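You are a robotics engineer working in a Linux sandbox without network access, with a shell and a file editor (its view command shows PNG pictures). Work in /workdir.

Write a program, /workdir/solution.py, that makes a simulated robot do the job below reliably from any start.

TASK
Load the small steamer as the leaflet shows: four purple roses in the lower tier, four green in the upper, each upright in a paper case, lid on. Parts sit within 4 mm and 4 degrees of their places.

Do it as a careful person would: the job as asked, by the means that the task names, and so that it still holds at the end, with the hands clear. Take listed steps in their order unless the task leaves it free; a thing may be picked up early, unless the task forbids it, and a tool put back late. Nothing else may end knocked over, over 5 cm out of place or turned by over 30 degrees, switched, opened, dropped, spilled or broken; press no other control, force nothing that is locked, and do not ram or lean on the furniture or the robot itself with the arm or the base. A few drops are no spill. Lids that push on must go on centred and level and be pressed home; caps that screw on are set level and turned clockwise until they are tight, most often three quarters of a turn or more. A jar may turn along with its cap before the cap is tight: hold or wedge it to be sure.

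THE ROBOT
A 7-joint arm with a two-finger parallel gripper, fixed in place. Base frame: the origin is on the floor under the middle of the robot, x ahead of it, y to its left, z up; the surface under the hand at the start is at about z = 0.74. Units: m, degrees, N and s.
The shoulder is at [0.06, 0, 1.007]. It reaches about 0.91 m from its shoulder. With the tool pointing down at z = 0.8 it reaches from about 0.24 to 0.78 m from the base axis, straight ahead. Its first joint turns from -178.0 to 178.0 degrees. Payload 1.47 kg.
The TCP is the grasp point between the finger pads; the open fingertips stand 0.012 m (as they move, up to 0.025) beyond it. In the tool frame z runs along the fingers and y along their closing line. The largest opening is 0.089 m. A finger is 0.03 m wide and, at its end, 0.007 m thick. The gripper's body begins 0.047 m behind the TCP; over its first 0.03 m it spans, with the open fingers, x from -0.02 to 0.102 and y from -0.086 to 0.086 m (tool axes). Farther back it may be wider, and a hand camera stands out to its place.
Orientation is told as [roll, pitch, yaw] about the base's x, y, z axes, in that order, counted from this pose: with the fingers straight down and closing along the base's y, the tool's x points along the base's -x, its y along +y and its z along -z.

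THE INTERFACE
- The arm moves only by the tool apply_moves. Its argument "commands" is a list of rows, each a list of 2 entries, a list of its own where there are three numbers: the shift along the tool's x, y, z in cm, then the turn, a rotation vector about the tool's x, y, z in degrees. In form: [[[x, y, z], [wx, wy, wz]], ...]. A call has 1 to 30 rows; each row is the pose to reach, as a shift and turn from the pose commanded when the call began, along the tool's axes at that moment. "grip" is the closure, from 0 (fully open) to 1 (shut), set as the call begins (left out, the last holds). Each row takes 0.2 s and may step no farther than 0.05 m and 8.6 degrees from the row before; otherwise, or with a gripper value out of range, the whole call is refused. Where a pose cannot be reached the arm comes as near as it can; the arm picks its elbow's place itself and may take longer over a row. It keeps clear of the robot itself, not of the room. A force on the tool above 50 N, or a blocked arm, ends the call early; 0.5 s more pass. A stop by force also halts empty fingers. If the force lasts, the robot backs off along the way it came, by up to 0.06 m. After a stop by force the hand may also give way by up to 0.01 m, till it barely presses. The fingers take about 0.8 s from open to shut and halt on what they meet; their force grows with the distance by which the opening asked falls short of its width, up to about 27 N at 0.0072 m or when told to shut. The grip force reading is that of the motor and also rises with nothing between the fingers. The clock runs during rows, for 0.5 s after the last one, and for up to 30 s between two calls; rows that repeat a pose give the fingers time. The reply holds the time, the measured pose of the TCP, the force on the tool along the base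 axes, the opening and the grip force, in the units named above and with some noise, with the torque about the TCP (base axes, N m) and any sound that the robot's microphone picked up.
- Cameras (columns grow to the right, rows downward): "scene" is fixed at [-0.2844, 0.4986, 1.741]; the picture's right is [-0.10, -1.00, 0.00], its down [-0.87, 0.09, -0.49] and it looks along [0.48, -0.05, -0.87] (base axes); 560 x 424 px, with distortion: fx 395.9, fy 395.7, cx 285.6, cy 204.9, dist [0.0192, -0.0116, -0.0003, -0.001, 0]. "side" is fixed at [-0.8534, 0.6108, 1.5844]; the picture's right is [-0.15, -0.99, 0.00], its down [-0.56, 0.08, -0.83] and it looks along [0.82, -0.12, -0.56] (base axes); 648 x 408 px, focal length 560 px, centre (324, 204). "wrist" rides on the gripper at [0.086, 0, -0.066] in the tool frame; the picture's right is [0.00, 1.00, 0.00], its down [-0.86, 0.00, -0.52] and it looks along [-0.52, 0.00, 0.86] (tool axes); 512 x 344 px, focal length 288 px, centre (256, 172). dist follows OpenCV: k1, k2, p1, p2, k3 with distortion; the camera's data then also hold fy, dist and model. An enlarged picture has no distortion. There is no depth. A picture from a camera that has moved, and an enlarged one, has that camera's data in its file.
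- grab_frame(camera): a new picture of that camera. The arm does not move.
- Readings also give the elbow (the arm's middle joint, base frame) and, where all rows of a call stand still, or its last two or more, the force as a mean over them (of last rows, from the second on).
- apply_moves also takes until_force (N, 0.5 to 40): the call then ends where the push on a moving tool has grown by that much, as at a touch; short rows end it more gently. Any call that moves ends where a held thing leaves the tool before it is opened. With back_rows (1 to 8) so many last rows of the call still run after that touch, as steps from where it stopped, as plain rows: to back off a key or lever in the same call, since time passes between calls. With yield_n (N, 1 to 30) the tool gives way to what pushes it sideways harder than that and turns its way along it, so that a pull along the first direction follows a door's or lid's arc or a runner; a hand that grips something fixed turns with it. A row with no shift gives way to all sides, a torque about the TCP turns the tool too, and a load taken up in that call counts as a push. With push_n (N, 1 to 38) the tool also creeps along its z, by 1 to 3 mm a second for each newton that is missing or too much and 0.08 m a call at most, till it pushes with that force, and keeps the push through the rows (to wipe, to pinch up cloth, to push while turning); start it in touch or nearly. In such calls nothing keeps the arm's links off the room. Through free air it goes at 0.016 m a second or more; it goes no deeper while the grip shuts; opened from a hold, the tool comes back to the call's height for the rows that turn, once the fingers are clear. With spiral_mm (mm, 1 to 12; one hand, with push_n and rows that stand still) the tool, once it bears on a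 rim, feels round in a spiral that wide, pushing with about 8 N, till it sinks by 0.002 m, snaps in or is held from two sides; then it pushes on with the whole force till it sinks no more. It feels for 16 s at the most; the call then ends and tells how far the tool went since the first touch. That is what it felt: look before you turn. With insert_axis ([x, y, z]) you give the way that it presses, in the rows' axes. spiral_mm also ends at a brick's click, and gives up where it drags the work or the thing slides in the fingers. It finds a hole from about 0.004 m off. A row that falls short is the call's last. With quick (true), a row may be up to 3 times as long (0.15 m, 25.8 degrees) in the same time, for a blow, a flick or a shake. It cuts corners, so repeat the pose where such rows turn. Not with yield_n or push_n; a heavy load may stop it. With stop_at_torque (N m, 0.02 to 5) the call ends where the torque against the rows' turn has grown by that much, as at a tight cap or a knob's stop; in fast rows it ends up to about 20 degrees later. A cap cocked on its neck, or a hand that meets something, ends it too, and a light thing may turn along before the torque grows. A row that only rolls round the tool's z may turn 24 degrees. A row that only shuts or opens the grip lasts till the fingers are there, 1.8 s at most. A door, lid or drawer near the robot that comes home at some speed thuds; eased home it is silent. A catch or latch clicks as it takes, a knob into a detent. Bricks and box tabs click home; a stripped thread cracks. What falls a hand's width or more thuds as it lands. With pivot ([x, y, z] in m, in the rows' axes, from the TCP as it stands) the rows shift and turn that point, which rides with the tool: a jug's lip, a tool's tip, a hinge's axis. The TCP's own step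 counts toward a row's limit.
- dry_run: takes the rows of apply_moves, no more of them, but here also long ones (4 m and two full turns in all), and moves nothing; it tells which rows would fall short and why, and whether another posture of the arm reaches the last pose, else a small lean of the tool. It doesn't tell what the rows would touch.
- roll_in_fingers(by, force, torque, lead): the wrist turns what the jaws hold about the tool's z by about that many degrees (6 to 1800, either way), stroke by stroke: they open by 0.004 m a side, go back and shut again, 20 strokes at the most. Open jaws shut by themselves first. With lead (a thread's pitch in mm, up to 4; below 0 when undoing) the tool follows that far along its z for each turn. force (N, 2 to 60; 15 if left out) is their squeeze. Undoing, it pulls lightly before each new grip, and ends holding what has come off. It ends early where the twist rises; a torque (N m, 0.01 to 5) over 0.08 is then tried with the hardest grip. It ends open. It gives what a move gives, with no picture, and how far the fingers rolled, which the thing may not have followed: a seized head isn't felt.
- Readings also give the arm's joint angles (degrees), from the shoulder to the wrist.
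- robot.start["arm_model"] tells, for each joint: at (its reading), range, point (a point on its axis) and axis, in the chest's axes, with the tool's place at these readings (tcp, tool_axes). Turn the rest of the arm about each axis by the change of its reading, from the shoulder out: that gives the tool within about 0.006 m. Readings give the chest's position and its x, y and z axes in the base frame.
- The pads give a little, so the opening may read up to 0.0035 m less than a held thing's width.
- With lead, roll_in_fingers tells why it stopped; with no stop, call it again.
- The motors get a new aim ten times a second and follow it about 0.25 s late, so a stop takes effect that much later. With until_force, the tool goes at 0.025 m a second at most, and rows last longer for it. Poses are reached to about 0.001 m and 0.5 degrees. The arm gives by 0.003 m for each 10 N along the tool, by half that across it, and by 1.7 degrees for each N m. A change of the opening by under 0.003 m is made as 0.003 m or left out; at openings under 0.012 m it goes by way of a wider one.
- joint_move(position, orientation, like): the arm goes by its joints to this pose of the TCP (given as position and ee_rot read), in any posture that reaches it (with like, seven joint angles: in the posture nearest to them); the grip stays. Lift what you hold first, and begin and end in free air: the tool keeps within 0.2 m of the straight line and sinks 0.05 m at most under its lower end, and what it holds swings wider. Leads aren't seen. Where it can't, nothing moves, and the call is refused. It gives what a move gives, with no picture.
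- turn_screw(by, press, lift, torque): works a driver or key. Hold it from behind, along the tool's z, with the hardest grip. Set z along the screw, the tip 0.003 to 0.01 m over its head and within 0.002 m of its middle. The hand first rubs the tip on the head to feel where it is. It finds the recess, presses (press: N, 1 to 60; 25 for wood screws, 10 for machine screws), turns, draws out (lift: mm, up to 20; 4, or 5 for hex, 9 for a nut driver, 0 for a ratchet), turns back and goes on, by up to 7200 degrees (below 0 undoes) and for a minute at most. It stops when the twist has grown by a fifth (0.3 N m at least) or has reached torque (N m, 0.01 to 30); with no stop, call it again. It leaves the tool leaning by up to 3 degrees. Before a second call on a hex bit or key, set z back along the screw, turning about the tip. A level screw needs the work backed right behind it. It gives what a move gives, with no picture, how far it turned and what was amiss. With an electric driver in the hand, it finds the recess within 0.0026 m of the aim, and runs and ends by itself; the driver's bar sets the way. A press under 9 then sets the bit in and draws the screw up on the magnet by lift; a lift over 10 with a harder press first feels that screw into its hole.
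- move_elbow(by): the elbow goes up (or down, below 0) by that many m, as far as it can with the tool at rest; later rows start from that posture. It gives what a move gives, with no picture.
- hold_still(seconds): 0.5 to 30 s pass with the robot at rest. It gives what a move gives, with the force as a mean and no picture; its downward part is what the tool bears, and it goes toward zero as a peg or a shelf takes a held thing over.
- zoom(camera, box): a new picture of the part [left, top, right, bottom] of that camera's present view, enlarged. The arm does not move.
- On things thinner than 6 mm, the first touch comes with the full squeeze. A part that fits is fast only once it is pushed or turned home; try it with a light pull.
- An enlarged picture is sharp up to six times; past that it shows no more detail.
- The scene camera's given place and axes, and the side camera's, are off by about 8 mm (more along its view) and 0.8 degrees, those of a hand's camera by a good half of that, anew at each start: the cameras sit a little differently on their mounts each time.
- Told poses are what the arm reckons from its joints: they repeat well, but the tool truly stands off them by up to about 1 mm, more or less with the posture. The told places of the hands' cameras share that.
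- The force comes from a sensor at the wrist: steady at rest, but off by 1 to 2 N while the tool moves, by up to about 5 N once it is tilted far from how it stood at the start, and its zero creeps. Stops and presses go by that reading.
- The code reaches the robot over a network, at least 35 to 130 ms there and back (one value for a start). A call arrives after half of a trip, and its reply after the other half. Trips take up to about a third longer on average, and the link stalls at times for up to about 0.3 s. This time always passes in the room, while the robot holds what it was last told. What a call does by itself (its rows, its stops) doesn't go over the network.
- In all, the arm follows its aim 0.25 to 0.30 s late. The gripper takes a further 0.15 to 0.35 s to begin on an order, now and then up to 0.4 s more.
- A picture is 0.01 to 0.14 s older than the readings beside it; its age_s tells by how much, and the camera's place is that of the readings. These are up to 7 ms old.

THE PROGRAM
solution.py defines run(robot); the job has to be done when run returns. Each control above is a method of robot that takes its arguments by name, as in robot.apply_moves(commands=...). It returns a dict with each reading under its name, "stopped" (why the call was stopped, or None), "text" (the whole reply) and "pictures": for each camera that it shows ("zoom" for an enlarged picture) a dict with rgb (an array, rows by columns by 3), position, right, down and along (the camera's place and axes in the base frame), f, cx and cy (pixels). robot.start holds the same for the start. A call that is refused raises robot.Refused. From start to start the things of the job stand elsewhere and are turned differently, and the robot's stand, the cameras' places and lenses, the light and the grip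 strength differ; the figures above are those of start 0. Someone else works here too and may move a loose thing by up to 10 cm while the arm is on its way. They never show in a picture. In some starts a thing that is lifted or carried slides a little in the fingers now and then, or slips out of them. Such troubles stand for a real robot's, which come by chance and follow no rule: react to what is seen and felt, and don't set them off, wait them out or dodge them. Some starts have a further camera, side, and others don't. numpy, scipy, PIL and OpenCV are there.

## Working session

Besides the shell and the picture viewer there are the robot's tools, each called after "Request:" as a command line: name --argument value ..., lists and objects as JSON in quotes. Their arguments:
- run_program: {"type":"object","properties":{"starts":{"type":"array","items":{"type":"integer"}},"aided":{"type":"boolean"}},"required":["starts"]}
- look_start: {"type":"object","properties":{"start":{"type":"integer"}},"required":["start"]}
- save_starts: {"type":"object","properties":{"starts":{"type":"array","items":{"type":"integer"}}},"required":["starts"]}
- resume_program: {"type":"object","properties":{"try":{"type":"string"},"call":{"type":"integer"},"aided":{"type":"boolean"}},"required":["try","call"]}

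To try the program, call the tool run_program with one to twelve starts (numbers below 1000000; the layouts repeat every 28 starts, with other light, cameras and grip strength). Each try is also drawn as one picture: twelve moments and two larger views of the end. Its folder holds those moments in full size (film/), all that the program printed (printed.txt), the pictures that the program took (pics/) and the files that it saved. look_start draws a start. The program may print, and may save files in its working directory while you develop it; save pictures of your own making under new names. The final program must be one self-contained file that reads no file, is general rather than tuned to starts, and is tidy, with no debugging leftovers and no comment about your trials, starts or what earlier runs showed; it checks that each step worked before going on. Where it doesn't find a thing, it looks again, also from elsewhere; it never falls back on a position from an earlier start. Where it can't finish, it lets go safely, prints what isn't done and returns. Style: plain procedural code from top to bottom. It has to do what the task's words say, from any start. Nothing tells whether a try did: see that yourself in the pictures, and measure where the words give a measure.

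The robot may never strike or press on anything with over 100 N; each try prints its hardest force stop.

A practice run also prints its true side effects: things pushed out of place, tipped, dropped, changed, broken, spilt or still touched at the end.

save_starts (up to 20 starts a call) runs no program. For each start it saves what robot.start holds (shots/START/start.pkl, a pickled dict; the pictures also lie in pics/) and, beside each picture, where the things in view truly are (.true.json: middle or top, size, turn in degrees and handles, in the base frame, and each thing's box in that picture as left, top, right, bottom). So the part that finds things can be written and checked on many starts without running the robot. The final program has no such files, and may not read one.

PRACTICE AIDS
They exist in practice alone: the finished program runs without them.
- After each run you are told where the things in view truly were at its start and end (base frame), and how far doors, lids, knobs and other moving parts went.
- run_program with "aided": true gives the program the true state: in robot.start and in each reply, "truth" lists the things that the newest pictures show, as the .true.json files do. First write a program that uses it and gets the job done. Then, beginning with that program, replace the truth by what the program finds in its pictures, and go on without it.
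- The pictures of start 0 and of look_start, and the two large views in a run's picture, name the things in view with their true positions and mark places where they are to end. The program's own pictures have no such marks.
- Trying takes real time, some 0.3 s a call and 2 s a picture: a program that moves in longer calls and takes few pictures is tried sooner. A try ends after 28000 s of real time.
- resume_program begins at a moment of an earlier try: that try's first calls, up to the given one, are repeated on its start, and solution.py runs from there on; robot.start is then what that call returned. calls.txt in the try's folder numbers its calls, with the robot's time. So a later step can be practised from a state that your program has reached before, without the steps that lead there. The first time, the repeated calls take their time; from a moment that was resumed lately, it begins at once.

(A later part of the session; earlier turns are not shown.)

View /workdir/v/t.png

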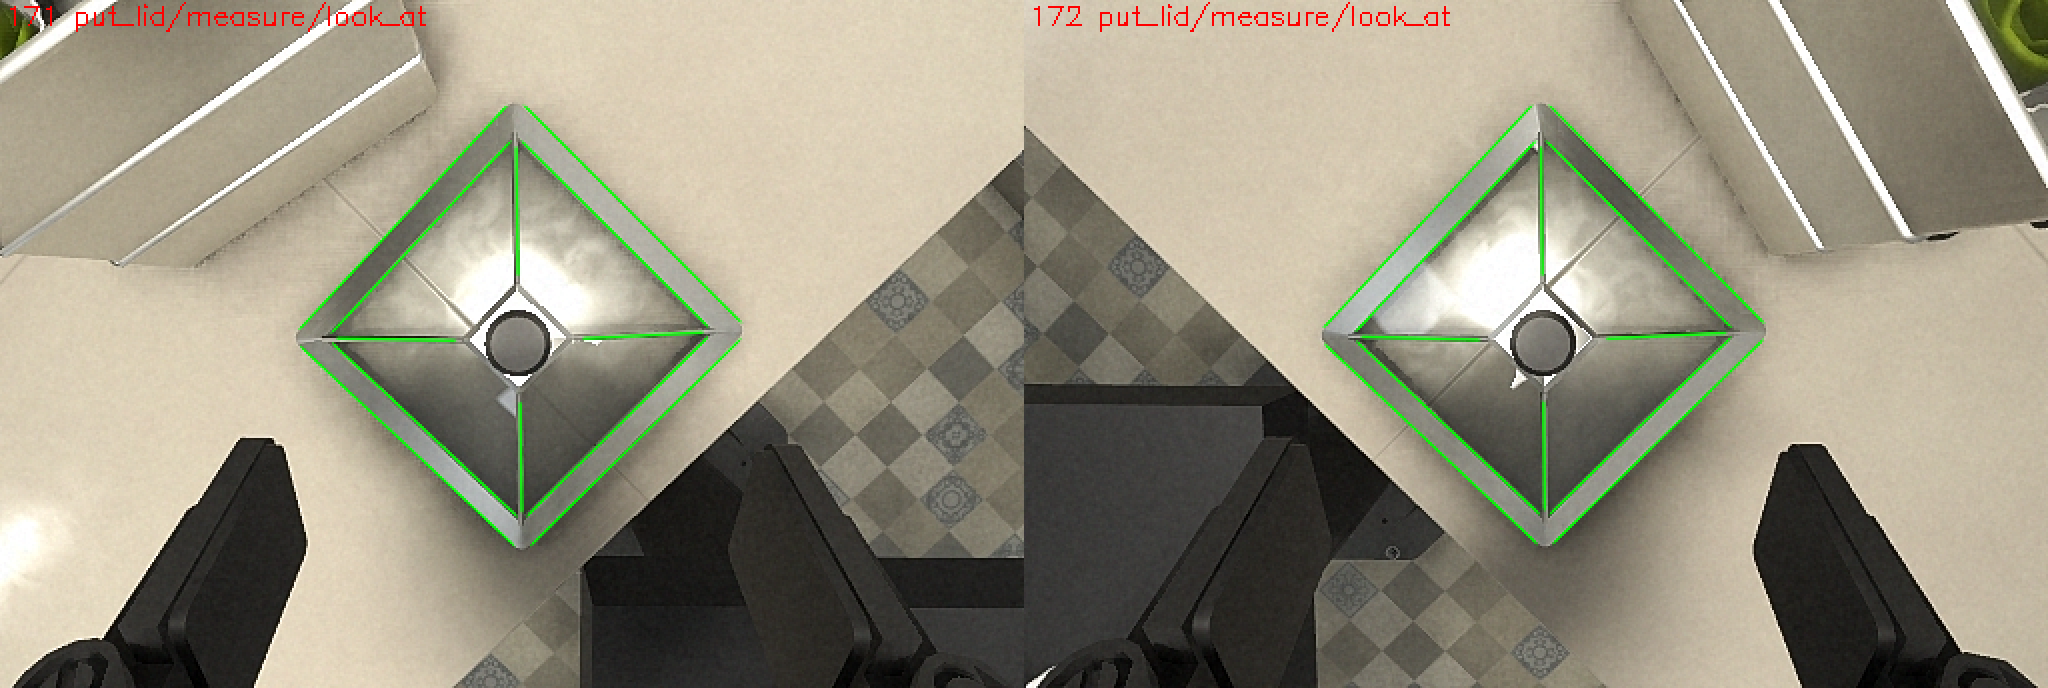

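```bash
cd /workdir && cat build.sh && wc -l src/*.py hook.py && cat src/a_head.py src/b_see.py
```

```text
#!/bin/bash
cd /workdir; cat src/*.py > solution.py; [ "$1" = clean ] || cat hook.py >> solution.py; python -m py_compile solution.py; wc -l solution.py
  137 src/a_head.py
  190 src/b_see.py
  152 src/c_sq.py
  103 src/d_plan.py
  232 src/e_move.py
  349 src/f_job.py
   51 hook.py
 1214 total
"""Load the small steamer: tier, cases, purple roses, tier, cases, green roses, lid.

Everything is found with the wrist camera. Poses are 4 x 4 matrices in the base frame; the pose of a
thing has its origin under its middle and, for the steamer's parts, its x along the handles' line.
"""
from functools import lru_cache
from itertools import product
from types import SimpleNamespace

import cv2
import numpy as np
from scipy.ndimage import map_coordinates, maximum_filter
from scipy.optimize import least_squares
from scipy.spatial.transform import Rotation

TABLE = 0.74
SHOULDER = np.array([0.06, 0.0, 1.007])
UP = np.array([0.0, 0.0, 1.0])
FLIP = np.diag([1.0, -1, -1, 1])
REACH = 0.640
CAMERA_PLACE, CAMERA_AXIS = np.array([0.086, 0, -0.066]), np.array([-0.516, 0, 0.857])

# Sizes of the things, m.
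HEIGHT = {"pan": 0.060, "tier": 0.072, "lid": 0.071, "case": 0.017, "purple": 0.036, "green": 0.036}
WIDTH = {"case": 0.054, "purple": 0.042, "green": 0.042}
WALL_IN, WALL_OUT = 0.0825, 0.0857
NESTING = 0.0105
FLOOR, HOLE_LEVEL, CASE_FLOOR = 0.015, 0.013, 0.003
HOLES = np.array([[0.024 * i, 0.024 * j, HOLE_LEVEL] for i, j in product(range(-3, 4), repeat=2)])
SLOT = 0.0398
RIM_RADIUS, RIM_HEIGHT = 0.0267, 0.0145
ROSE_MIDDLE, ROSE_EYE = 0.015, 0.0335
KNOB = 0.064

# The least score at which a case's rim or a rose's spiral counts as seen.
MATCH = 0.33

# Openings of the fingers, m: going round a thing, holding it, and letting it go.
OPEN, SNUG = 0.089, 0.062
WIDE = {"case": 0.068, "purple": 0.054, "green": 0.054}
CLOSED = {"case": 0.0515, "purple": 0.038, "green": 0.038, "tier": 0.0, "lid": 0.0}
LOOSE = {"case": 0.059, "purple": 0.048, "green": 0.048, "tier": 0.02, "lid": 0.05}

NAMES = {"pan": "pan", "tier": "tier", "lid": "lid", "case": "paper case", "purple": "purple rose", "green": "green rose"}
ALL_THINGS = {"pan": 1, "tier": 2, "lid": 1, "case": 8, "purple": 4, "green": 4}

state = SimpleNamespace()


class Trouble(Exception):
    """A step did not go as planned."""


# ---------------------------------------------------------------- geometry

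def pose(position, yaw=0.0):
    matrix = np.eye(4)
    cos, sin = np.cos(np.radians(yaw)), np.sin(np.radians(yaw))
    matrix[:2, :2] = [[cos, -sin], [sin, cos]]
    matrix[:3, 3] = position
    return matrix


def turn(degrees):
    """The pose that turns by a rotation vector."""
    matrix = np.eye(4)
    matrix[:3, :3] = Rotation.from_rotvec(degrees, degrees=True).as_matrix()
    return matrix


def shifted(matrix, by):
    return pose(by) @ matrix


def between(first, second):
    """The second pose as seen from the first."""
    return np.linalg.inv(first) @ second


def carry_points(matrix, points):
    return np.asarray(points) @ matrix[:3, :3].T + matrix[:3, 3]


def yaw_of(matrix):
    return np.degrees(np.arctan2(matrix[1, 0] - matrix[0, 1], matrix[0, 0] + matrix[1, 1]))


def slant_of(matrix):
    return np.degrees(np.arccos(min(1.0, abs(matrix[2, 2]))))


def apart(first, second):
    """The level distance between two poses."""
    return np.linalg.norm(first[:2, 3] - second[:2, 3])


def wrap(angle, period=360):
    return (angle + period / 2) % period - period / 2


def bearing(point):
    return np.degrees(np.arctan2(point[1], point[0] - SHOULDER[0]))


def radius(point):
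    return np.linalg.norm(point[:2] - SHOULDER[:2])


def polar(angle, distance, z):
    angle = np.radians(angle)
    return np.array([SHOULDER[0] + distance * np.cos(angle), distance * np.sin(angle), z])


def hand_pose(position, heading, tilt=0.0):
    """The camera's side of the hand points along heading, and the fingers lean that way by tilt."""
    return pose(position, heading) @ turn([0, -tilt, 0]) @ FLIP


def fingertip(gap):
    """How far the fingertips stand beyond the TCP."""
    return np.sqrt(0.055 ** 2 - (gap / 2 - 0.009) ** 2) - 0.030


def finger_boxes(gap):
    """The fingers as boxes (x, y and z ranges) in the tool frame."""
    tip = fingertip(gap)
    parts = [(0.015, 0.007, 0, 0.012), (0.015, 0.013, 0.012, 0.042),
             (0.016, 0.018, 0.042, 0.07), (0.007, 0.032, 0.054, 0.08)]
    return [((-half, half), (side * gap / 2, side * (gap / 2 + thick)), (tip - start, tip - end))
            for half, thick, start, end in parts for side in (1, -1)]


def outline_of(kind):
    """The corners of a thing's foot, in its own frame."""
    half = WIDTH.get(kind, 0.174) / 2
    return np.array(list(product((half, -half), (half, -half), [0])))


# ---------------------------------------------------------------- pictures

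def make_view(picture, tool, gap):
    camera = pose(picture["position"])
    camera[:3, :3] = np.transpose([picture["right"], picture["down"], picture["along"]])
    colour = np.log(np.asarray(picture["rgb"], np.float32) + 8)
    view = {"camera": camera, "f": picture["f"], "centre": np.array([picture["cx"], picture["cy"]]) - 0.5,
            "colour": colour, "grey": colour.mean(2), "tool": tool}
    free = np.ones(colour.shape[:2], np.uint8)
    for box in finger_boxes(gap):
        corners = project(view, carry_points(tool, list(product(*box))))
        cv2.fillConvexPoly(free, cv2.convexHull(corners.astype(np.int32)), 0)
    view["free"] = cv2.erode(free, np.ones((9, 9), np.uint8)).astype(np.float32)
    return view


def eye(view):
    return (view["camera"] @ state.mount)[:3, 3]


def project(view, points):
    local = carry_points(np.linalg.inv(view["camera"] @ state.mount), points)
    return view["centre"] + view["f"] * local[..., :2] / np.maximum(local[..., 2:], 1e-3)


def aim_point(view, z):
    """Where the camera's axis meets the level z."""
    camera = view["camera"] @ state.mount
    return camera[:3, 3] + camera[:3, 2] * (z - camera[2, 3]) / camera[2, 2]


def sample(image, pixels):
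    return map_coordinates(image, [pixels[..., 1], pixels[..., 0]], order=1)


def flatten(view, image, plane, half, step):
    """The image as it would look on the xy plane of a pose, with that pose's origin in the middle."""
    count = round(half / step)
    local = between(view["camera"] @ state.mount, plane @ pose([-count * step, -count * step, 0]))
    lens = np.array([[view["f"], 0, view["centre"][0]], [0, view["f"], view["centre"][1]], [0, 0, 1]])
    mapping = lens @ (local[:3, [0, 1, 3]] * [step, step, 1])
    border = cv2.BORDER_CONSTANT if image is view["free"] else cv2.BORDER_REPLICATE
    return cv2.warpPerspective(image, mapping, (2 * count + 1,) * 2,
                               flags=cv2.INTER_LINEAR | cv2.WARP_INVERSE_MAP, borderMode=border)


def peaks(score, step, spacing, least, most):
    """The best local maxima of a flattened score map, as (score, [x, y, 0]) about its middle."""
    size = round(spacing / step) | 1
    rows, columns = np.nonzero((score >= cv2.dilate(score, np.ones((size, size), np.uint8))) & (score > least))
    middle = len(score) // 2
    return [(score[rows[k], columns[k]], np.array([columns[k] - middle, rows[k] - middle, 0]) * step)
            for k in np.argsort(-score[rows, columns])[:most]]


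def summit(score):
    """The place (column, row) of a map's highest inner point, to a fraction of a pixel, about its middle."""
    row, column = np.array(np.unravel_index(score[1:-1, 1:-1].argmax(), np.array(score.shape) - 2)) + 1
    place = []
    for index, (before, at, after) in ((column, score[row, column - 1:column + 2]),
                                       (row, score[row - 1:row + 2, column])):
        bend = max(2 * at - before - after, 1e-9)
        place.append(index + np.clip((after - before) / 2 / bend, -1, 1) - len(score) // 2)
    return np.array(place), score[row, column]


def strongest(found, spacing):
    """Of detections that lie closer together than spacing, keep the best."""
    kept = []
    for thing in sorted(found, key=lambda thing: -thing["score"]):
        if all(apart(thing["pose"], other["pose"]) > spacing for other in kept):
            kept.append(thing)
    return kept


# ---------------------------------------------------------------- cases and roses

def offsets(half, step):
    """The points of a square patch about its middle, as complex numbers."""
    grid = np.arange(-round(half / step), round(half / step) + 1) * step
    return grid + 1j * grid[:, None]


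def correlate(image, kernel):
    return cv2.matchTemplate(image.astype(np.float32), kernel.astype(np.float32), cv2.TM_CCORR)


def circle_map(view, plane, half, step, inner, outer):
    """How well the edges round each point of the plane run in circles, between two radii."""
    spot = offsets(outer, step)
    half += spot.real.max()
    grey = cv2.GaussianBlur(flatten(view, view["grey"], plane, half, step), (0, 0), 0.8)
    slope = cv2.Sobel(grey, -1, 1, 0) / 8 + 1j * cv2.Sobel(grey, -1, 0, 1) / 8
    doubled = slope ** 2 / (abs(slope) ** 2 + 0.02 ** 2) * flatten(view, view["free"], plane, half, step)
    ring = (abs(spot) > inner) & (abs(spot) < outer)
    kernel = ring * np.exp(2j * np.angle(spot)) / ring.sum()
    return sum(correlate(part(doubled), part(kernel)) for part in (np.real, np.imag))


def rim_map(view, plane, half, step):
    """How much of a thin, bright ring as large as a case's rim runs round each point of the plane."""
    spot = offsets(0.03, step)
    half += spot.real.max()
    grey = cv2.GaussianBlur(flatten(view, view["grey"], plane, half, step), (0, 0), 0.7)
    width = round(max(0.0035, 4 * np.linalg.norm(eye(view) - plane[:3, 3]) / view["f"]) / step) | 1
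    lines = cv2.morphologyEx(grey, cv2.MORPH_TOPHAT, cv2.getStructuringElement(cv2.MORPH_ELLIPSE, (width, width)))
    ring = np.exp(-((abs(spot) - RIM_RADIUS) / 0.0009) ** 2)
    return correlate(np.clip(lines / 0.08, 0, 1) * flatten(view, view["free"], plane, half, step), ring / ring.sum())


def colour_map(view, kind, plane, half, step):
    """How much of a rose-sized patch round each point of the plane has the colour of that kind of rose."""
    if kind not in view:
        red, green, blue = np.moveaxis(cv2.GaussianBlur(view["colour"], (0, 0), 0.7) - state.white, 2, 0)
        if kind == "purple":
            strength = np.minimum(blue - green - 0.15, 2 * (red - green)) / 0.2
        else:
            strength = np.minimum(green - blue - 0.35, 4 * (green - red)) / 0.4
        view[kind] = np.clip(strength, 0, 1) * view["free"]
    spot = offsets(0.024, step)
    half += spot.real.max()
    patch = np.maximum(0.024 ** 2 - abs(spot) ** 2, 0)
    image = flatten(view, view[kind], plane, half, step) * flatten(view, view["free"], plane, half, step)
    return correlate(image, patch / patch.sum())


def match_round(view, kind, guess, search):
    """The exact pose of an upright case (by its rim) or rose (by the eye of its spiral) near a guess."""
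    step = 0.0005
    if kind == "case":
        scores = rim_map(view, guess @ pose(UP * RIM_HEIGHT), search, step)
    else:
        scores = circle_map(view, guess @ pose(UP * ROSE_EYE), search, step, 0.002, 0.009)
        scores *= colour_map(view, kind, guess @ pose(UP * ROSE_MIDDLE), search, step) > 0.5
    offset, score = summit(scores)
    return {"kind": kind, "pose": guess @ pose([*(offset * step), 0]), "score": score}


def match_case(view, guess, search):
    """Match a drawing of an empty case, as the camera would see it, near a guessed pose."""
    plane = guess @ pose(UP * RIM_HEIGHT)
    x, y, height = between(plane, pose(eye(view)))[:3, 3]
    step = max(0.0005, 0.7 * np.linalg.norm([x, y, height]) / view["f"])
    spot = offsets(0.04, step)
    scales = height / (height + np.linspace(0.0135, 0, 5))
    discs = [size * scale - abs(spot - (x + 1j * y) * (1 - scale))
             for scale, size in zip(scales, np.linspace(0.022, 0.026, 5))]
    outline = np.max(discs, 0)
    drawing = 1.2 * ((discs[0] > 0) & (discs[-1] > 0)) - (outline > 0)
    drawing[abs(discs[-1]) < 0.0008] = 0.6
    mask = (outline > -0.005) & (flatten(view, view["free"], plane, 0.04, step) > 0.99)
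    if mask.sum() < 0.6 * (outline > -0.005).sum():
        return {"kind": "case", "pose": guess, "score": 0.0}
    scores = cv2.matchTemplate(flatten(view, view["grey"], plane, 0.04 + search, step),
                               cv2.GaussianBlur(drawing.astype(np.float32), (0, 0), 1.0),
                               cv2.TM_CCOEFF_NORMED, mask=mask.astype(np.float32))
    offset, score = summit(np.nan_to_num(scores, posinf=0, neginf=0))
    return {"kind": "case", "pose": guess @ pose([*(offset * step), 0]), "score": score}


def find_round(view, kind):
    """All upright cases, or roses of one colour, that stand on the table."""
    step, half, guesses = 0.002, 0.4, []
    level = RIM_HEIGHT if kind == "case" else ROSE_MIDDLE
    plane = pose(aim_point(view, TABLE + level))
    if kind == "case":
        for roundness, spot in peaks(circle_map(view, plane, half, step, 0.0195, 0.0285), step, 0.05, 0.3, 14):
            rough = match_case(view, match_case(view, plane @ pose(spot - UP * level), 0.015)["pose"], 0.005)
            if rough["score"] * roundness > 0.28:
                guesses.append(rough["pose"])
    else:
        for _, spot in peaks(colour_map(view, kind, plane, half, step), step, 0.05, 0.65, 14):
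            guesses.append(plane @ pose(spot - UP * level))
    found = [match_round(view, kind, guess, 0.008) for guess in guesses]
    return strongest([thing for thing in found if thing["score"] > MATCH], 0.03)


def find_inside(view, tier):
    """The cases and roses in a tier. A rose whose spiral does not face up has a low score."""
    step, half, found = 0.001, 0.064, []
    floor = tier @ pose(UP * FLOOR)
    for _, spot in peaks(rim_map(view, floor @ pose(UP * RIM_HEIGHT), half, step), step, 0.05, 0.42, 5):
        found.append(match_round(view, "case", floor @ pose(spot), 0.003))
    floor = floor @ pose(UP * CASE_FLOOR)
    for kind in ("purple", "green"):
        for _, spot in peaks(colour_map(view, kind, floor @ pose(UP * ROSE_MIDDLE), half, step), step, 0.05, 0.6, 5):
            found.append(match_round(view, kind, floor @ pose(spot), 0.008))
    return found
```

```bash
cd /workdir && cat src/c_sq.py src/d_plan.py
```

```text
# ---------------------------------------------------------------- pan, tiers and lid

def square_edges(half, z, length):
    """The four sides of a square, each in two halves, as pairs of end points."""
    return [carry_points(pose([0, 0, z], yaw), [[half, 0, 0], [half, way * length, 0]])
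            for yaw in (0, 90, 180, 270) for way in (1, -1)]


def edges_of(kind):
    if kind == "lid":
        ribs = [carry_points(pose([0, 0, 0], yaw), [[0.022, 0.022, 0.043], [0.068, 0.068, 0.020]])
                for yaw in (0, 90, 180, 270)]
        return np.array(square_edges(0.087, 0.0135, 0.08) + square_edges(0.0725, 0.0175, 0.068) + ribs)
    top = HEIGHT[kind] - 0.001
    bar = [[[0.114, 0, 0], [0.114, way * 0.025, 0]] for way in (1, -1)]
    bar += [[[0.104, y, 0], [0.112, y, 0]] for y in (-0.028, 0.028)]
    handles = [carry_points(pose([0, 0, top - 0.015], yaw), edge) for yaw in (0, 180) for edge in bar]
    return np.array(square_edges(WALL_IN, top, 0.075) + square_edges(WALL_OUT, top, 0.075)
                    + square_edges(WALL_IN, top - 0.057, 0.07) + handles)


def edge_strength(view, poses, edges, blur):
    """For each pose and edge, the mean step in brightness across that edge in the picture."""
    if blur not in view:
        view[blur] = cv2.GaussianBlur(view["grey"], (0, 0), blur)
    ends = project(view, np.array([carry_points(matrix, edges) for matrix in poses]))
    along = ends[:, :, 1:] - ends[:, :, :1]
    points = ends[:, :, :1] + along * np.linspace(0, 1, 16)[:, None]
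    across = along[..., ::-1] * [1, -1] / np.linalg.norm(along, axis=-1, keepdims=True) * max(0.6, blur)
    steps = sample(view[blur], points + across) - sample(view[blur], points - across)
    return abs((np.clip(steps, -0.4, 0.4) * (sample(view["free"], points) > 0.99)).mean(-1))


def fit_edges(views, kind, guess, search, depth=0.0):
    """Shift and turn a pose until the thing's edges lie on those in the pictures."""
    edges = edges_of(kind)
    sight = between(guess, pose(eye(views[0])))[:3, 3]
    ways = [(np.array([1, 0, 0]), 0, search), (np.array([0, 1, 0]), 0, search), (np.zeros(3), 600, search)]
    if depth:
        ways.append((sight / sight[2], 0, depth))
    for share, blur in ((1, 1.2), (0.7, 0.8), (0.5, 0.5), (0.15, 0.5)):
        for shift, yaw, span in ways:
            poses = [guess @ pose(shift * by, yaw * by) for by in np.linspace(-span, span, 41) * share]
            scores = np.mean([np.sqrt(edge_strength(view, poses, edges, blur)).mean(1) for view in views], 0)
            guess = poses[scores.argmax()]
    return {"kind": kind, "pose": guess, "score": scores.max()}


def square_spots(view, z, half):
    """Poses at which four straight edges form a square on the level z."""
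    step, found = 0.002, []
    reach = round(half / step)
    for yaw in range(0, 90, 4):
        plane = pose(aim_point(view, z), yaw)
        grey = cv2.GaussianBlur(flatten(view, view["grey"], plane, 0.4, step), (0, 0), 0.7)
        free = flatten(view, view["free"], plane, 0.4, step)
        score = 0
        for across, box, axis in (((1, 0), (1, 2 * reach - 5), 1), ((0, 1), (2 * reach - 5, 1), 0)):
            slope = np.clip(cv2.Sobel(grey, -1, *across) / 8, -0.06, 0.06) / 0.06 * free
            line = np.sqrt(maximum_filter(abs(cv2.blur(slope, box)), 3, axes=axis))
            score = score + np.roll(line, reach, axis) + np.roll(line, -reach, axis)
        found += [{"pose": plane @ pose(spot), "score": value} for value, spot in peaks(score / 4, step, 0.05, 0.55, 5)]
    return [spot["pose"] for spot in strongest(found, 0.02)[:6]]


def find_holes(view, tier, search):
    """The holes of a tier's floor that show near their places: their indices and pixels."""
    step, size = 0.0005, round(search / 0.0005)
    plane = tier @ pose(UP * HOLE_LEVEL)
    grey = cv2.GaussianBlur(flatten(view, view["grey"], plane, 0.09, step), (0, 0), 6)
    xx, yy, xy = (cv2.Sobel(grey, -1, *order) * 9 for order in ((2, 0), (0, 2), (1, 1)))
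    blobs = np.sqrt(np.maximum(xx * yy - xy ** 2, 0))
    free = cv2.erode(flatten(view, view["free"], plane, 0.09, step), np.ones((13, 13), np.uint8))
    indices, spots = [], []
    for index, hole in enumerate(HOLES):
        column, row = np.round(hole[:2] / step).astype(int) + len(grey) // 2
        offset, strength = summit(blobs[row - size:row + size + 1, column - size:column + size + 1])
        if strength > 0.04 and abs(offset).max() < size - 1 and free[row + round(offset[1]), column + round(offset[0])] > 0.99:
            indices.append(index)
            spots.append(hole + [*(offset * step), 0])
    return np.array(indices, int), project(view, carry_points(tier, np.reshape(spots, (-1, 3))))


def nudged(matrix, change):
    return matrix @ pose(change[:3]) @ turn(np.degrees(change[3:]))


def fit_holes(view, guess, level=True):
    """A tier's pose from its holes, with the number of holes that agree as its score."""
    free = np.array([1, 1, 0, 0, 0, 1]) if level else np.ones(6)
    for search in (0.011, 0.006, 0.003):
        indices, pixels = find_holes(view, guess, search)
        if len(indices) < 6:
            return {"kind": "tier", "pose": guess, "score": 0}
        scale = view["f"] / np.linalg.norm(eye(view) - guess[:3, 3]) * 0.0003

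        def misses(change):
            return (project(view, carry_points(nudged(guess, change * free), HOLES[indices])) - pixels).ravel() / scale

        result = least_squares(misses, np.zeros(6), loss="cauchy", f_scale=search / 0.003, x_scale=0.001)
        guess = nudged(guess, result.x * free)
    return {"kind": "tier", "pose": guess, "score": int((np.hypot(*result.fun.reshape(-1, 2).T) < 2.5).sum())}


def find_vessels(view):
    """The pan and the empty tiers that stand on the table: a tier has holes in its floor, the pan none."""
    found = []
    for spot in square_spots(view, TABLE + 0.065, 0.084):
        pan, tier = (max((fit_edges([view], kind, spot @ pose(-UP * 0.065, yaw), 0.014) for yaw in (0, 90)),
                         key=lambda thing: thing["score"]) for kind in ("pan", "tier"))
        holes = fit_holes(view, tier["pose"], level=False)["score"]
        in_sight = sample(view["free"], project(view, carry_points(pan["pose"], HOLES))).mean()
        if holes >= 20 and tier["score"] > 0.27:
            found.append(tier)
        elif holes < 12 and in_sight > 0.8 and pan["score"] > 0.3:
            found.append(pan)
    return strongest(found, 0.15)


def find_lid(view, z=TABLE):
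    """Lids on the level z: a dark knob with a square rim round it."""
    step, found = 0.002, []
    plane = pose(aim_point(view, z + KNOB))
    grey = flatten(view, view["grey"], plane, 0.4, step)
    dark = np.clip(state.white.mean() - cv2.dilate(grey, np.ones((5, 5), np.uint8)), 0, 1.2)
    score = (cv2.GaussianBlur(dark, (0, 0), 3) - cv2.GaussianBlur(dark, (0, 0), 9))
    score *= cv2.erode(flatten(view, view["free"], plane, 0.4, step), np.ones((11, 11), np.uint8))
    for _, spot in peaks(score, step, 0.05, 0.15, 8):
        poses = [plane @ pose(spot + [x, y, -KNOB], yaw)
                 for x, y, yaw in product((-0.004, 0, 0.004), (-0.004, 0, 0.004), range(0, 90, 3))]
        scores = np.sqrt(edge_strength(view, poses, edges_of("lid"), 1.2)).mean(1)
        found.append(fit_edges([view], "lid", poses[scores.argmax()], 0.006))
    return strongest([lid for lid in found if lid["score"] > 0.26], 0.15)


def fit_mount(sightings, tier):
    """Fit the camera's true place on the hand to sightings of one tier's holes.

    Gives the tier's pose and the typical miss in pixels.
    """
    def unpack(values):
        state.mount = nudged(np.eye(4), values[:6])
        return tier @ pose([values[6], values[7], 0], np.degrees(values[8]))

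    def misses(values):
        holes = carry_points(unpack(values), HOLES)
        return np.concatenate([(project(view, holes[indices]) - pixels).ravel() / 2
                               for view, indices, pixels in sightings] + [values[:3] / 0.008, values[3:6] / 0.01])

    result = least_squares(misses, np.zeros(9), loss="soft_l1", x_scale=0.001)
    return unpack(result.x), 2 * np.median(abs(result.fun))


# ---------------------------------------------------------------- reach and room

def to_polar(tool):
    """A hand pose as bearing, radius, height, heading (counted from outward) and lean."""
    place, heading = tool[:3, 3], yaw_of(tool @ FLIP)
    lean = Rotation.from_matrix((pose(place, -heading) @ tool @ FLIP)[:3, :3]).as_rotvec(degrees=True)
    return np.array([bearing(place), radius(place), place[2], wrap(heading - bearing(place)), *lean])


def from_polar(values):
    return pose(polar(*values[:3]), values[0] + values[3]) @ turn(values[4:]) @ FLIP


def wrist(tool):
    """The wrist's distance from the shoulder, and by how many degrees it is bent."""
    along = tool[:3, 2]
    flange = tool[:3, 3] - 0.2468 * along - SHOULDER
    out = flange - (flange @ along) * along
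    out /= np.linalg.norm(out)
    centre = flange - 0.076 * out
    distance = np.linalg.norm(centre)
    elbow = np.arccos(min(1, (distance ** 2 + 0.3512 ** 2 - 0.2977 ** 2) / (2 * distance * 0.3512)))
    slope = np.arccos(centre[2] / distance) + elbow + np.radians(12.75)
    forearm = np.append(centre[:2] / np.linalg.norm(centre[:2]) * np.sin(slope), np.cos(slope))
    return distance, np.degrees(np.arctan2(forearm @ out, forearm @ along))


def within_reach(tool, pivot=None):
    """The pose, leaned outward about a pivot (or the TCP) as far as it takes to reach it."""
    place = tool[:3, 3] if pivot is None else pivot
    axis = np.cross(place - SHOULDER, UP) / radius(place)
    for lean in np.arange(0, 50, 0.25):
        leaned = pose(place) @ turn(axis * lean) @ pose(-place) @ tool
        if wrist(leaned)[0] <= REACH:
            break
    return leaned


@lru_cache(maxsize=64)
def hand_points(gap):
    """Points on the edges of the fingers and of the gripper's body, in the tool frame."""
    linkage = gap / 2 + 0.042
    boxes = finger_boxes(gap) + [((-0.02, 0.02), (-linkage, linkage), (-0.047, -0.09))]
    for side in (1, -1):
        boxes += [((0.02, 0.06), (0, side * 0.04), (-0.047, -0.077)), ((0.06, 0.102), (0, side * 0.04), (-0.047, -0.12)),
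                  ((-0.04, 0.06), (0, side * 0.05), (-0.077, -0.15)), ((-0.05, 0.05), (0, side * 0.05), (-0.15, -0.25))]
    points = []
    for box in boxes:
        grid = np.array(list(product(*(np.linspace(*ends, int(abs(ends[1] - ends[0]) / 0.005) + 2) for ends in box))))
        points.append(grid[sum(np.isin(grid[:, k], box[k]) for k in range(3)) >= 2])
    return np.concatenate(points)


def distance_to(thing, points):
    """How close the points come to a thing, taken as solid from its top down."""
    x, y, z = carry_points(np.linalg.inv(thing["pose"]), points).T
    x, y, above = abs(x), abs(y), z - HEIGHT[thing["kind"]]
    if thing["kind"] in WIDTH:
        return np.maximum(np.hypot(x, y) - WIDTH[thing["kind"]] / 2, above).min()
    ring = np.maximum(x, y)
    if thing["kind"] == "lid":
        return np.maximum(ring - 0.088, z - np.interp(ring, [0.02, 0.022, 0.0725], [0.071, 0.048, 0.02])).min()
    wall = np.maximum(np.maximum(WALL_IN - ring, ring - WALL_OUT), above)
    handles = np.max([abs(x - 0.1) - 0.015, y - 0.028, above + 0.012], 0)
    return min(wall.min(), handles.min())


def strain(tool, gap, things):
    """What it costs to have the hand at that pose; inf where it is out of reach or has no room."""
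    distance, bend = wrist(tool)
    heading = to_polar(tool)[3]
    if distance > REACH or abs(heading) > 151 or bend < (3 if abs(heading) < 3 else 16):
        return np.inf
    points = carry_points(tool, hand_points(gap))
    room = 0.02
    for thing in things:
        low = points[points[:, 2] < thing["pose"][2, 3] + HEIGHT[thing["kind"]] + room]
        if len(low) and apart(thing["pose"], tool) < 0.3:
            room = min(room, distance_to(thing, low))
        if room < 0.0015:
            return np.inf
    return 0.01 / room + (heading / 120) ** 2 + max(0, 25 - bend) / 10 + max(0, distance - 0.628) * 100


def round_grips(kind):
    """The ways to hold a case or a rose, as (cost, the tool's pose in the thing's frame)."""
    grips = []
    for tilt, aside in product((0, 5, 10, 15, 20, 26, 32, 38, 44, 50), (-0.009, -0.005, 0, 0.004, 0.008)):
        height = max(0.005 if kind == "case" else 0.009, 0.0045 + (aside + 0.015) * np.sin(np.radians(tilt)))
        off_middle = aside + (0.0145 - height) * np.sin(np.radians(tilt))
        if height < 0.0105 and abs(off_middle) < 0.0088:
            tool = hand_pose(UP * height, 0, tilt) @ pose([-aside, 0, -fingertip(WIDTH[kind])])
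            grips.append(((tilt / 30) ** 2 + (off_middle / 0.007) ** 2, tool))
    return grips


def best_heading(spot, grip, gap, things):
    """The cheapest hand pose that holds a round thing on the spot by that grip, as (cost, pose)."""
    place = spot[:3, 3]
    tools = [pose(place, bearing(place) + heading) @ grip for heading in range(-150, 151, 6)]
    return min(((strain(tool, gap, things), tool) for tool in tools), key=lambda option: option[0])
```

```bash
cd /workdir && cat src/e_move.py hook.py
```

```text
# ---------------------------------------------------------------- moving

def note(reply):
    state.tool = pose(reply["position"])
    state.tool[:3, :3] = Rotation.from_euler("xyz", reply["ee_rot"], degrees=True).as_matrix() * [-1, 1, -1]
    state.gap, state.squeeze, state.joints = reply["finger_gap"], reply["grip_force"], reply["joint angles"]
    return reply["stopped"]


def step_between(first, second):
    """The shift (m) and the turn (degrees) from one pose to another, in the first one's axes."""
    step = between(first, second)
    return step[:3, 3], Rotation.from_matrix(step[:3, :3]).as_rotvec(degrees=True)


def miss(target):
    """How far the tool is from a pose, in m and in degrees."""
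    return [np.linalg.norm(part) for part in step_between(state.tool, target)]


def send(poses, gap=None, **options):
    """Run rows counted from the measured pose, which takes out any steady lag of the arm."""
    if gap is not None:
        options["grip"] = float(np.clip(1 - gap / OPEN, 0, 1))
    steps = [step_between(state.tool, target) for target in poses]
    rows = [[(100 * shift).tolist(), twist.tolist()] for shift, twist in steps]
    return note(state.robot.apply_moves(commands=rows, **options))


def set_gap(gap):
    send([state.tool], gap)


def glide(start, end, **options):
    """Go between two polar poses, easing in and out. Gives the reason if the arm stopped early."""
    def along(share):
        return within_reach(from_polar(start + (end - start) * share))

    marks = [along(share) for share in np.linspace(0, 1, 9)]
    length, angle = 8 * np.linalg.norm([step_between(*pair) for pair in zip(marks, marks[1:])], axis=2).max(0)
    gain = 0.005 if state.held else 0.012
    count = int(max(1.6 * length / 0.046, 1.6 * angle / 8, np.sqrt(5 * length / gain))) + 1
    if count > 29:
        middle = (start + end) / 2
        return glide(start, middle, **options) or glide(middle, end, **options)
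    shares = (1 - np.cos(np.linspace(0, np.pi, count + 1)[1:])) / 2
    return send([along(share) for share in [*shares, 1]], **options)


def move(target, **options):
    """Go straight to a pose. With until_force, tells whether the hand touched something on the way."""
    for _ in range(4):
        stopped = glide(to_polar(state.tool), to_polar(target), **options)
        distance, angle = miss(within_reach(target))
        if not stopped and distance < 0.006 and angle < 3:
            return False
        if stopped and "left the tool" in stopped:
            check_hold()
        elif stopped and "as was asked" in stopped:
            return True
        elif stopped:
            raise Trouble("the arm was " + stopped)
    raise Trouble("the arm does not get to its goal")


def settle(target):
    """Go to a pose as exactly as the arm can."""
    for _ in range(3):
        distance, angle = miss(within_reach(target))
        if distance > 0.0009 or angle > 0.6:
            move(target)


def lower(target, force=4.0):
    """Go down to a pose, feeling for contact. Gives the height that was left at a touch."""
    if move(shifted(target, UP * 0.003), until_force=force) or move(target, until_force=force):
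        return state.tool[2, 3] - target[2, 3]
    return 0.0


def raised(tool, level):
    """The pose, lifted so that the hand and what it holds are no lower than a level."""
    points = hand_points(round(state.gap, 2))
    if state.held:
        points = np.vstack([points, carry_points(state.held["grasp"], outline_of(state.held["kind"]))])
    lifted = tool
    for _ in range(2):
        lifted = shifted(lifted, UP * max(0, level - carry_points(within_reach(lifted), points)[:, 2].min()))
    return lifted


def safe_level():
    return max([TABLE + HEIGHT["tier"]] + [part["pose"][2, 3] + HEIGHT[part["kind"]] for part in state.stack]) + 0.025


def rise():
    above = raised(state.tool, safe_level())
    if miss(above)[0] > 0.004:
        move(above)


def travel(target, gap=None):
    """Go up, across and down to a pose; the fingers take the given opening on the way across."""
    rise()
    above = raised(target, safe_level())
    move(above, gap=gap)
    if abs(state.joints[2]) > 35:
        note(state.robot.move_elbow(by=0.3))
    if above[2, 3] > target[2, 3] + 0.001:
        move(target)


def take_posture():
    """Go high above the table and bring the arm into its plain posture, camera outward."""
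    move(raised(state.tool, 1.06))
    angle = bearing(state.tool[:3, 3])
    note(state.robot.joint_move(position=polar(angle, 0.48, 1.08).tolist(), orientation=[0, 0, float(wrap(angle + 180))],
                                like=[float(angle), 0, 0, 100, 0, 80, 0]))


# ---------------------------------------------------------------- looking

def look():
    picture = state.robot.grab_frame(camera="wrist")["pictures"]["wrist"]
    return make_view(picture, state.tool, state.gap)


def look_at(point, heading=0, distance=0.27, tilt=31):
    """Aim the camera at a point, leaning the hand as the arm's reach demands, and take a picture."""
    for lean in range(tilt, -10, -3):
        tool = hand_pose(point, bearing(point) + heading, lean) @ pose(-distance * CAMERA_AXIS - CAMERA_PLACE)
        tool = within_reach(tool, point)
        if wrist(tool)[1] > 25:
            break
    travel(raised(tool, safe_level()), OPEN)
    return look()


def covers(big, thing):
    """Whether a thing's middle is within the outline of the pan, a tier or the lid."""
    return abs(between(big["pose"], thing["pose"])[:2, 3]).max() < 0.095


def take_stock(view, kinds):
    """Enter the things of these kinds that the picture shows on the table."""
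    found = find_vessels(view) if {"pan", "tier"} & set(kinds) else []
    found += find_lid(view) if "lid" in kinds else []
    found += [thing for kind in WIDTH if kind in kinds for thing in find_round(view, kind)]
    for thing in found:
        big = thing["kind"] not in WIDTH
        rivals = [other for other in state.things if (other["kind"] not in WIDTH) == big
                  and apart(thing["pose"], other["pose"]) < (0.15 if big else 0.035)]
        hidden = any(covers(other, thing) for other in state.stack + state.things
                     if other["kind"] not in WIDTH and not any(other is rival for rival in rivals))
        if not hidden and not (big and any(rival["score"] > thing["score"] for rival in rivals)):
            forget(*rivals, *(other for other in state.things if big and covers(thing, other)))
            state.things.append(thing)
            state.seen.append(thing["pose"])


def forget(*things):
    state.things = [other for other in state.things if not any(other is thing for thing in things)]


def known(kind):
    return [thing for thing in state.things if thing["kind"] == kind]


def search(wanted):
    """Look over the table, from each thing seen on to its neighbours, until so many of each kind are known."""
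    def complete():
        return all(len(known(kind)) >= count for kind, count in wanted.items())

    angle = bearing(state.tool[:3, 3])
    for offset in (0, 0.5):
        stops = [(angle + 24 * (k + offset), 0.70, 0.64, 31) for k in range(-6, 7)]
        stops += [(angle + 36 * (k + offset), 0.42, 0.47, 12) for k in range(-4, 5)]
        while stops and not complete():
            nearby = [stop for stop in stops if not state.seen
                      or min(apart(pose(polar(*stop[:2], 0)), seen) for seen in state.seen) < 0.2]
            if not nearby:
                break
            stop = min(nearby, key=lambda stop: apart(pose(polar(stop[0], stop[1] - 0.2 * (not state.seen), 0)), state.tool))
            stops.remove(stop)
            travel(hand_pose(polar(stop[0], stop[2], 1.08 - 0.06 * offset), stop[0], stop[3]), OPEN)
            view = look()
            state.shades.append(view["colour"][view["grey"] > np.median(view["grey"])][::50])
            state.white = np.median(np.concatenate(state.shades), 0)
            take_stock(view, [kind for kind in HEIGHT if kind in WIDTH or kind in wanted])
    return complete()


def locate(kind):
    """The nearest thing of that kind on the table, searched for if none is known."""
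    if not search({kind: 1}):
        raise Trouble("no " + NAMES[kind] + " is to be seen")
    return min(known(kind), key=lambda thing: radius(thing["pose"][:3, 3]))


def measure(thing):
    """Find the exact pose of the pan, a tier or the lid from two close views."""
    kind, middle = thing["kind"], thing["pose"][:3, 3] + UP * 0.03
    views = [look_at(middle, heading, tilt=25) for heading in (-45, 45)]
    found = [other for other in (find_lid if kind == "lid" else find_vessels)(views[-1])
             if other["kind"] == kind and apart(other["pose"], thing["pose"]) < 0.04]
    if not found:
        forget(thing)
        raise Trouble("the " + kind + " is not where it was")
    thing["pose"] = fit_edges(views, kind, found[0]["pose"], 0.008)["pose"]


def look_again(point):
    """Renew what is known of the small things round a point of the table."""
    forget(*(thing for thing in state.things if thing["kind"] in WIDTH and apart(thing["pose"], pose(point)) < 0.08))
    take_stock(look_at(point, distance=0.3), WIDTH)


def calibrate():
    """Work out how the camera truly sits on the hand, from a tier seen from several sides."""
    tier, sightings, error = locate("tier")["pose"], [], np.inf
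    for place in ((0, 0.33, 31), (45, 0.27, 25), (90, 0.24, 12), (0, 0.22, 15), (-45, 0.27, 25), (-90, 0.24, 12)):
        view = look_at(tier[:3, 3] + UP * FLOOR, *place)
        seen = fit_holes(view, fit_edges([view], "tier", tier, 0.015)["pose"], level=False)
        if seen["score"] >= 20:
            sightings.append((view, *find_holes(view, seen["pose"], 0.003)))
            tier, error = fit_mount(sightings, tier)
    state.things = []
    if len(sightings) < 4 or error > 1:
        state.mount = np.eye(4)
        raise Trouble("the pictures of the tier do not agree")


# ---- development only
import pickle as _pk, sys as _sys, time as _time
np.set_printoptions(precision=2, suppress=True, linewidth=200)
_log = []; _out = open('log.txt', 'w'); _dev = SimpleNamespace(clock=0, truth=None, t0=_time.time())
def _say(*a): print(f'[{_dev.clock:.0f}]', *a, file=_out, flush=True)
def _stack():
    f, n = _sys._getframe(2), []
    while f and f.f_code.co_name != 'run':
        if f.f_code.co_name[0] not in '_<' and f.f_code.co_name not in ('persist', 'glide', 'send'): n.append(f.f_code.co_name)
        f = f.f_back
    return '/'.join(n[::-1])
_note = note
def note(reply):
    _dev.clock = reply['clock']; _dev.reply = reply
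    return _note(reply)
_send = send
def send(poses, gap=None, **o):
    r = _send(poses, gap, **o)
    _say(_stack(), len(poses), 'p', to_polar(state.tool)[[0, 3]].round(), (to_polar(state.tool)[1:3] * 1000).round(), 'err', ((state.tool - poses[-1])[:3, 3] * 1000).round(1), round(miss(poses[-1])[1], 1), 'gap', state.gap, state.squeeze, 'F', _dev.reply['ft_force'], 'q', np.round(state.joints).astype(int), r or '', _dev.reply.get('sound', _dev.reply.get('sounds', '')))
    return r
def look():
    r = state.robot.grab_frame(camera="wrist"); p = r["pictures"]["wrist"]
    rec = dict(p, rgb=cv2.imencode('.png', np.asarray(p['rgb']))[1], tool=state.tool, gap=state.gap, truth=r.get('truth'), where=_stack(), clock=_dev.clock,
               state={k: v for k, v in vars(state).items() if k not in ('robot', 'shades')})
    _pk.dump(rec, open(f'view{len(_log):03d}.pkl', 'wb')); _say('VIEW', len(_log), rec['where']); _log.append(1)
    return make_view(p, state.tool, state.gap)
_inspect = inspect
def inspect():
    _inspect()
    print('inside', ' | '.join(' '.join(f"{t['kind'][0]}{t['score']:.2f} {((t['pose']-s)[:2,3]*1000).round(1)}" for t in state.inside if apart(t['pose'], s) < 0.025) for s in slots()), len(state.inside), file=_out, flush=True)
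_release = release
def release():
    if _EXTRA and state.held['kind'] in WIDTH:
        k, P = state.held['kind'], held_pose(); S = min(slots(), key=lambda s: apart(s, P))
        a = match_round(look(), k, P, 0.008); set_gap(LOOSE[k]); P2 = P.copy()
        if k != 'case': P2[2, 3] = S[2, 3] + CASE_FLOOR
        b = match_round(look(), k, P2, 0.008)
        _say('RELEASE', k, 'model', ((P - S)[:3, 3] * 1000).round(1), f"before {a['score']:.2f}", ((a['pose'] - S)[:2, 3] * 1000).round(1), f"after {b['score']:.2f}", ((b['pose'] - S)[:2, 3] * 1000).round(1))
        state.held = None; rise()
    else: _release()
_EXTRA = True
_print = print
def print(*a, **k):
    if 'file' not in k: _print(f'[{_dev.clock:.0f}]', *a, file=_out, flush=True); _print(f'[{_dev.clock:.0f}]', *a)
    else: _print(*a, **k)
_run = run
def run(robot):
    try: _run(robot)
    finally: print('end; real', round(_time.time() - _dev.t0), 'views', len(_log))
```

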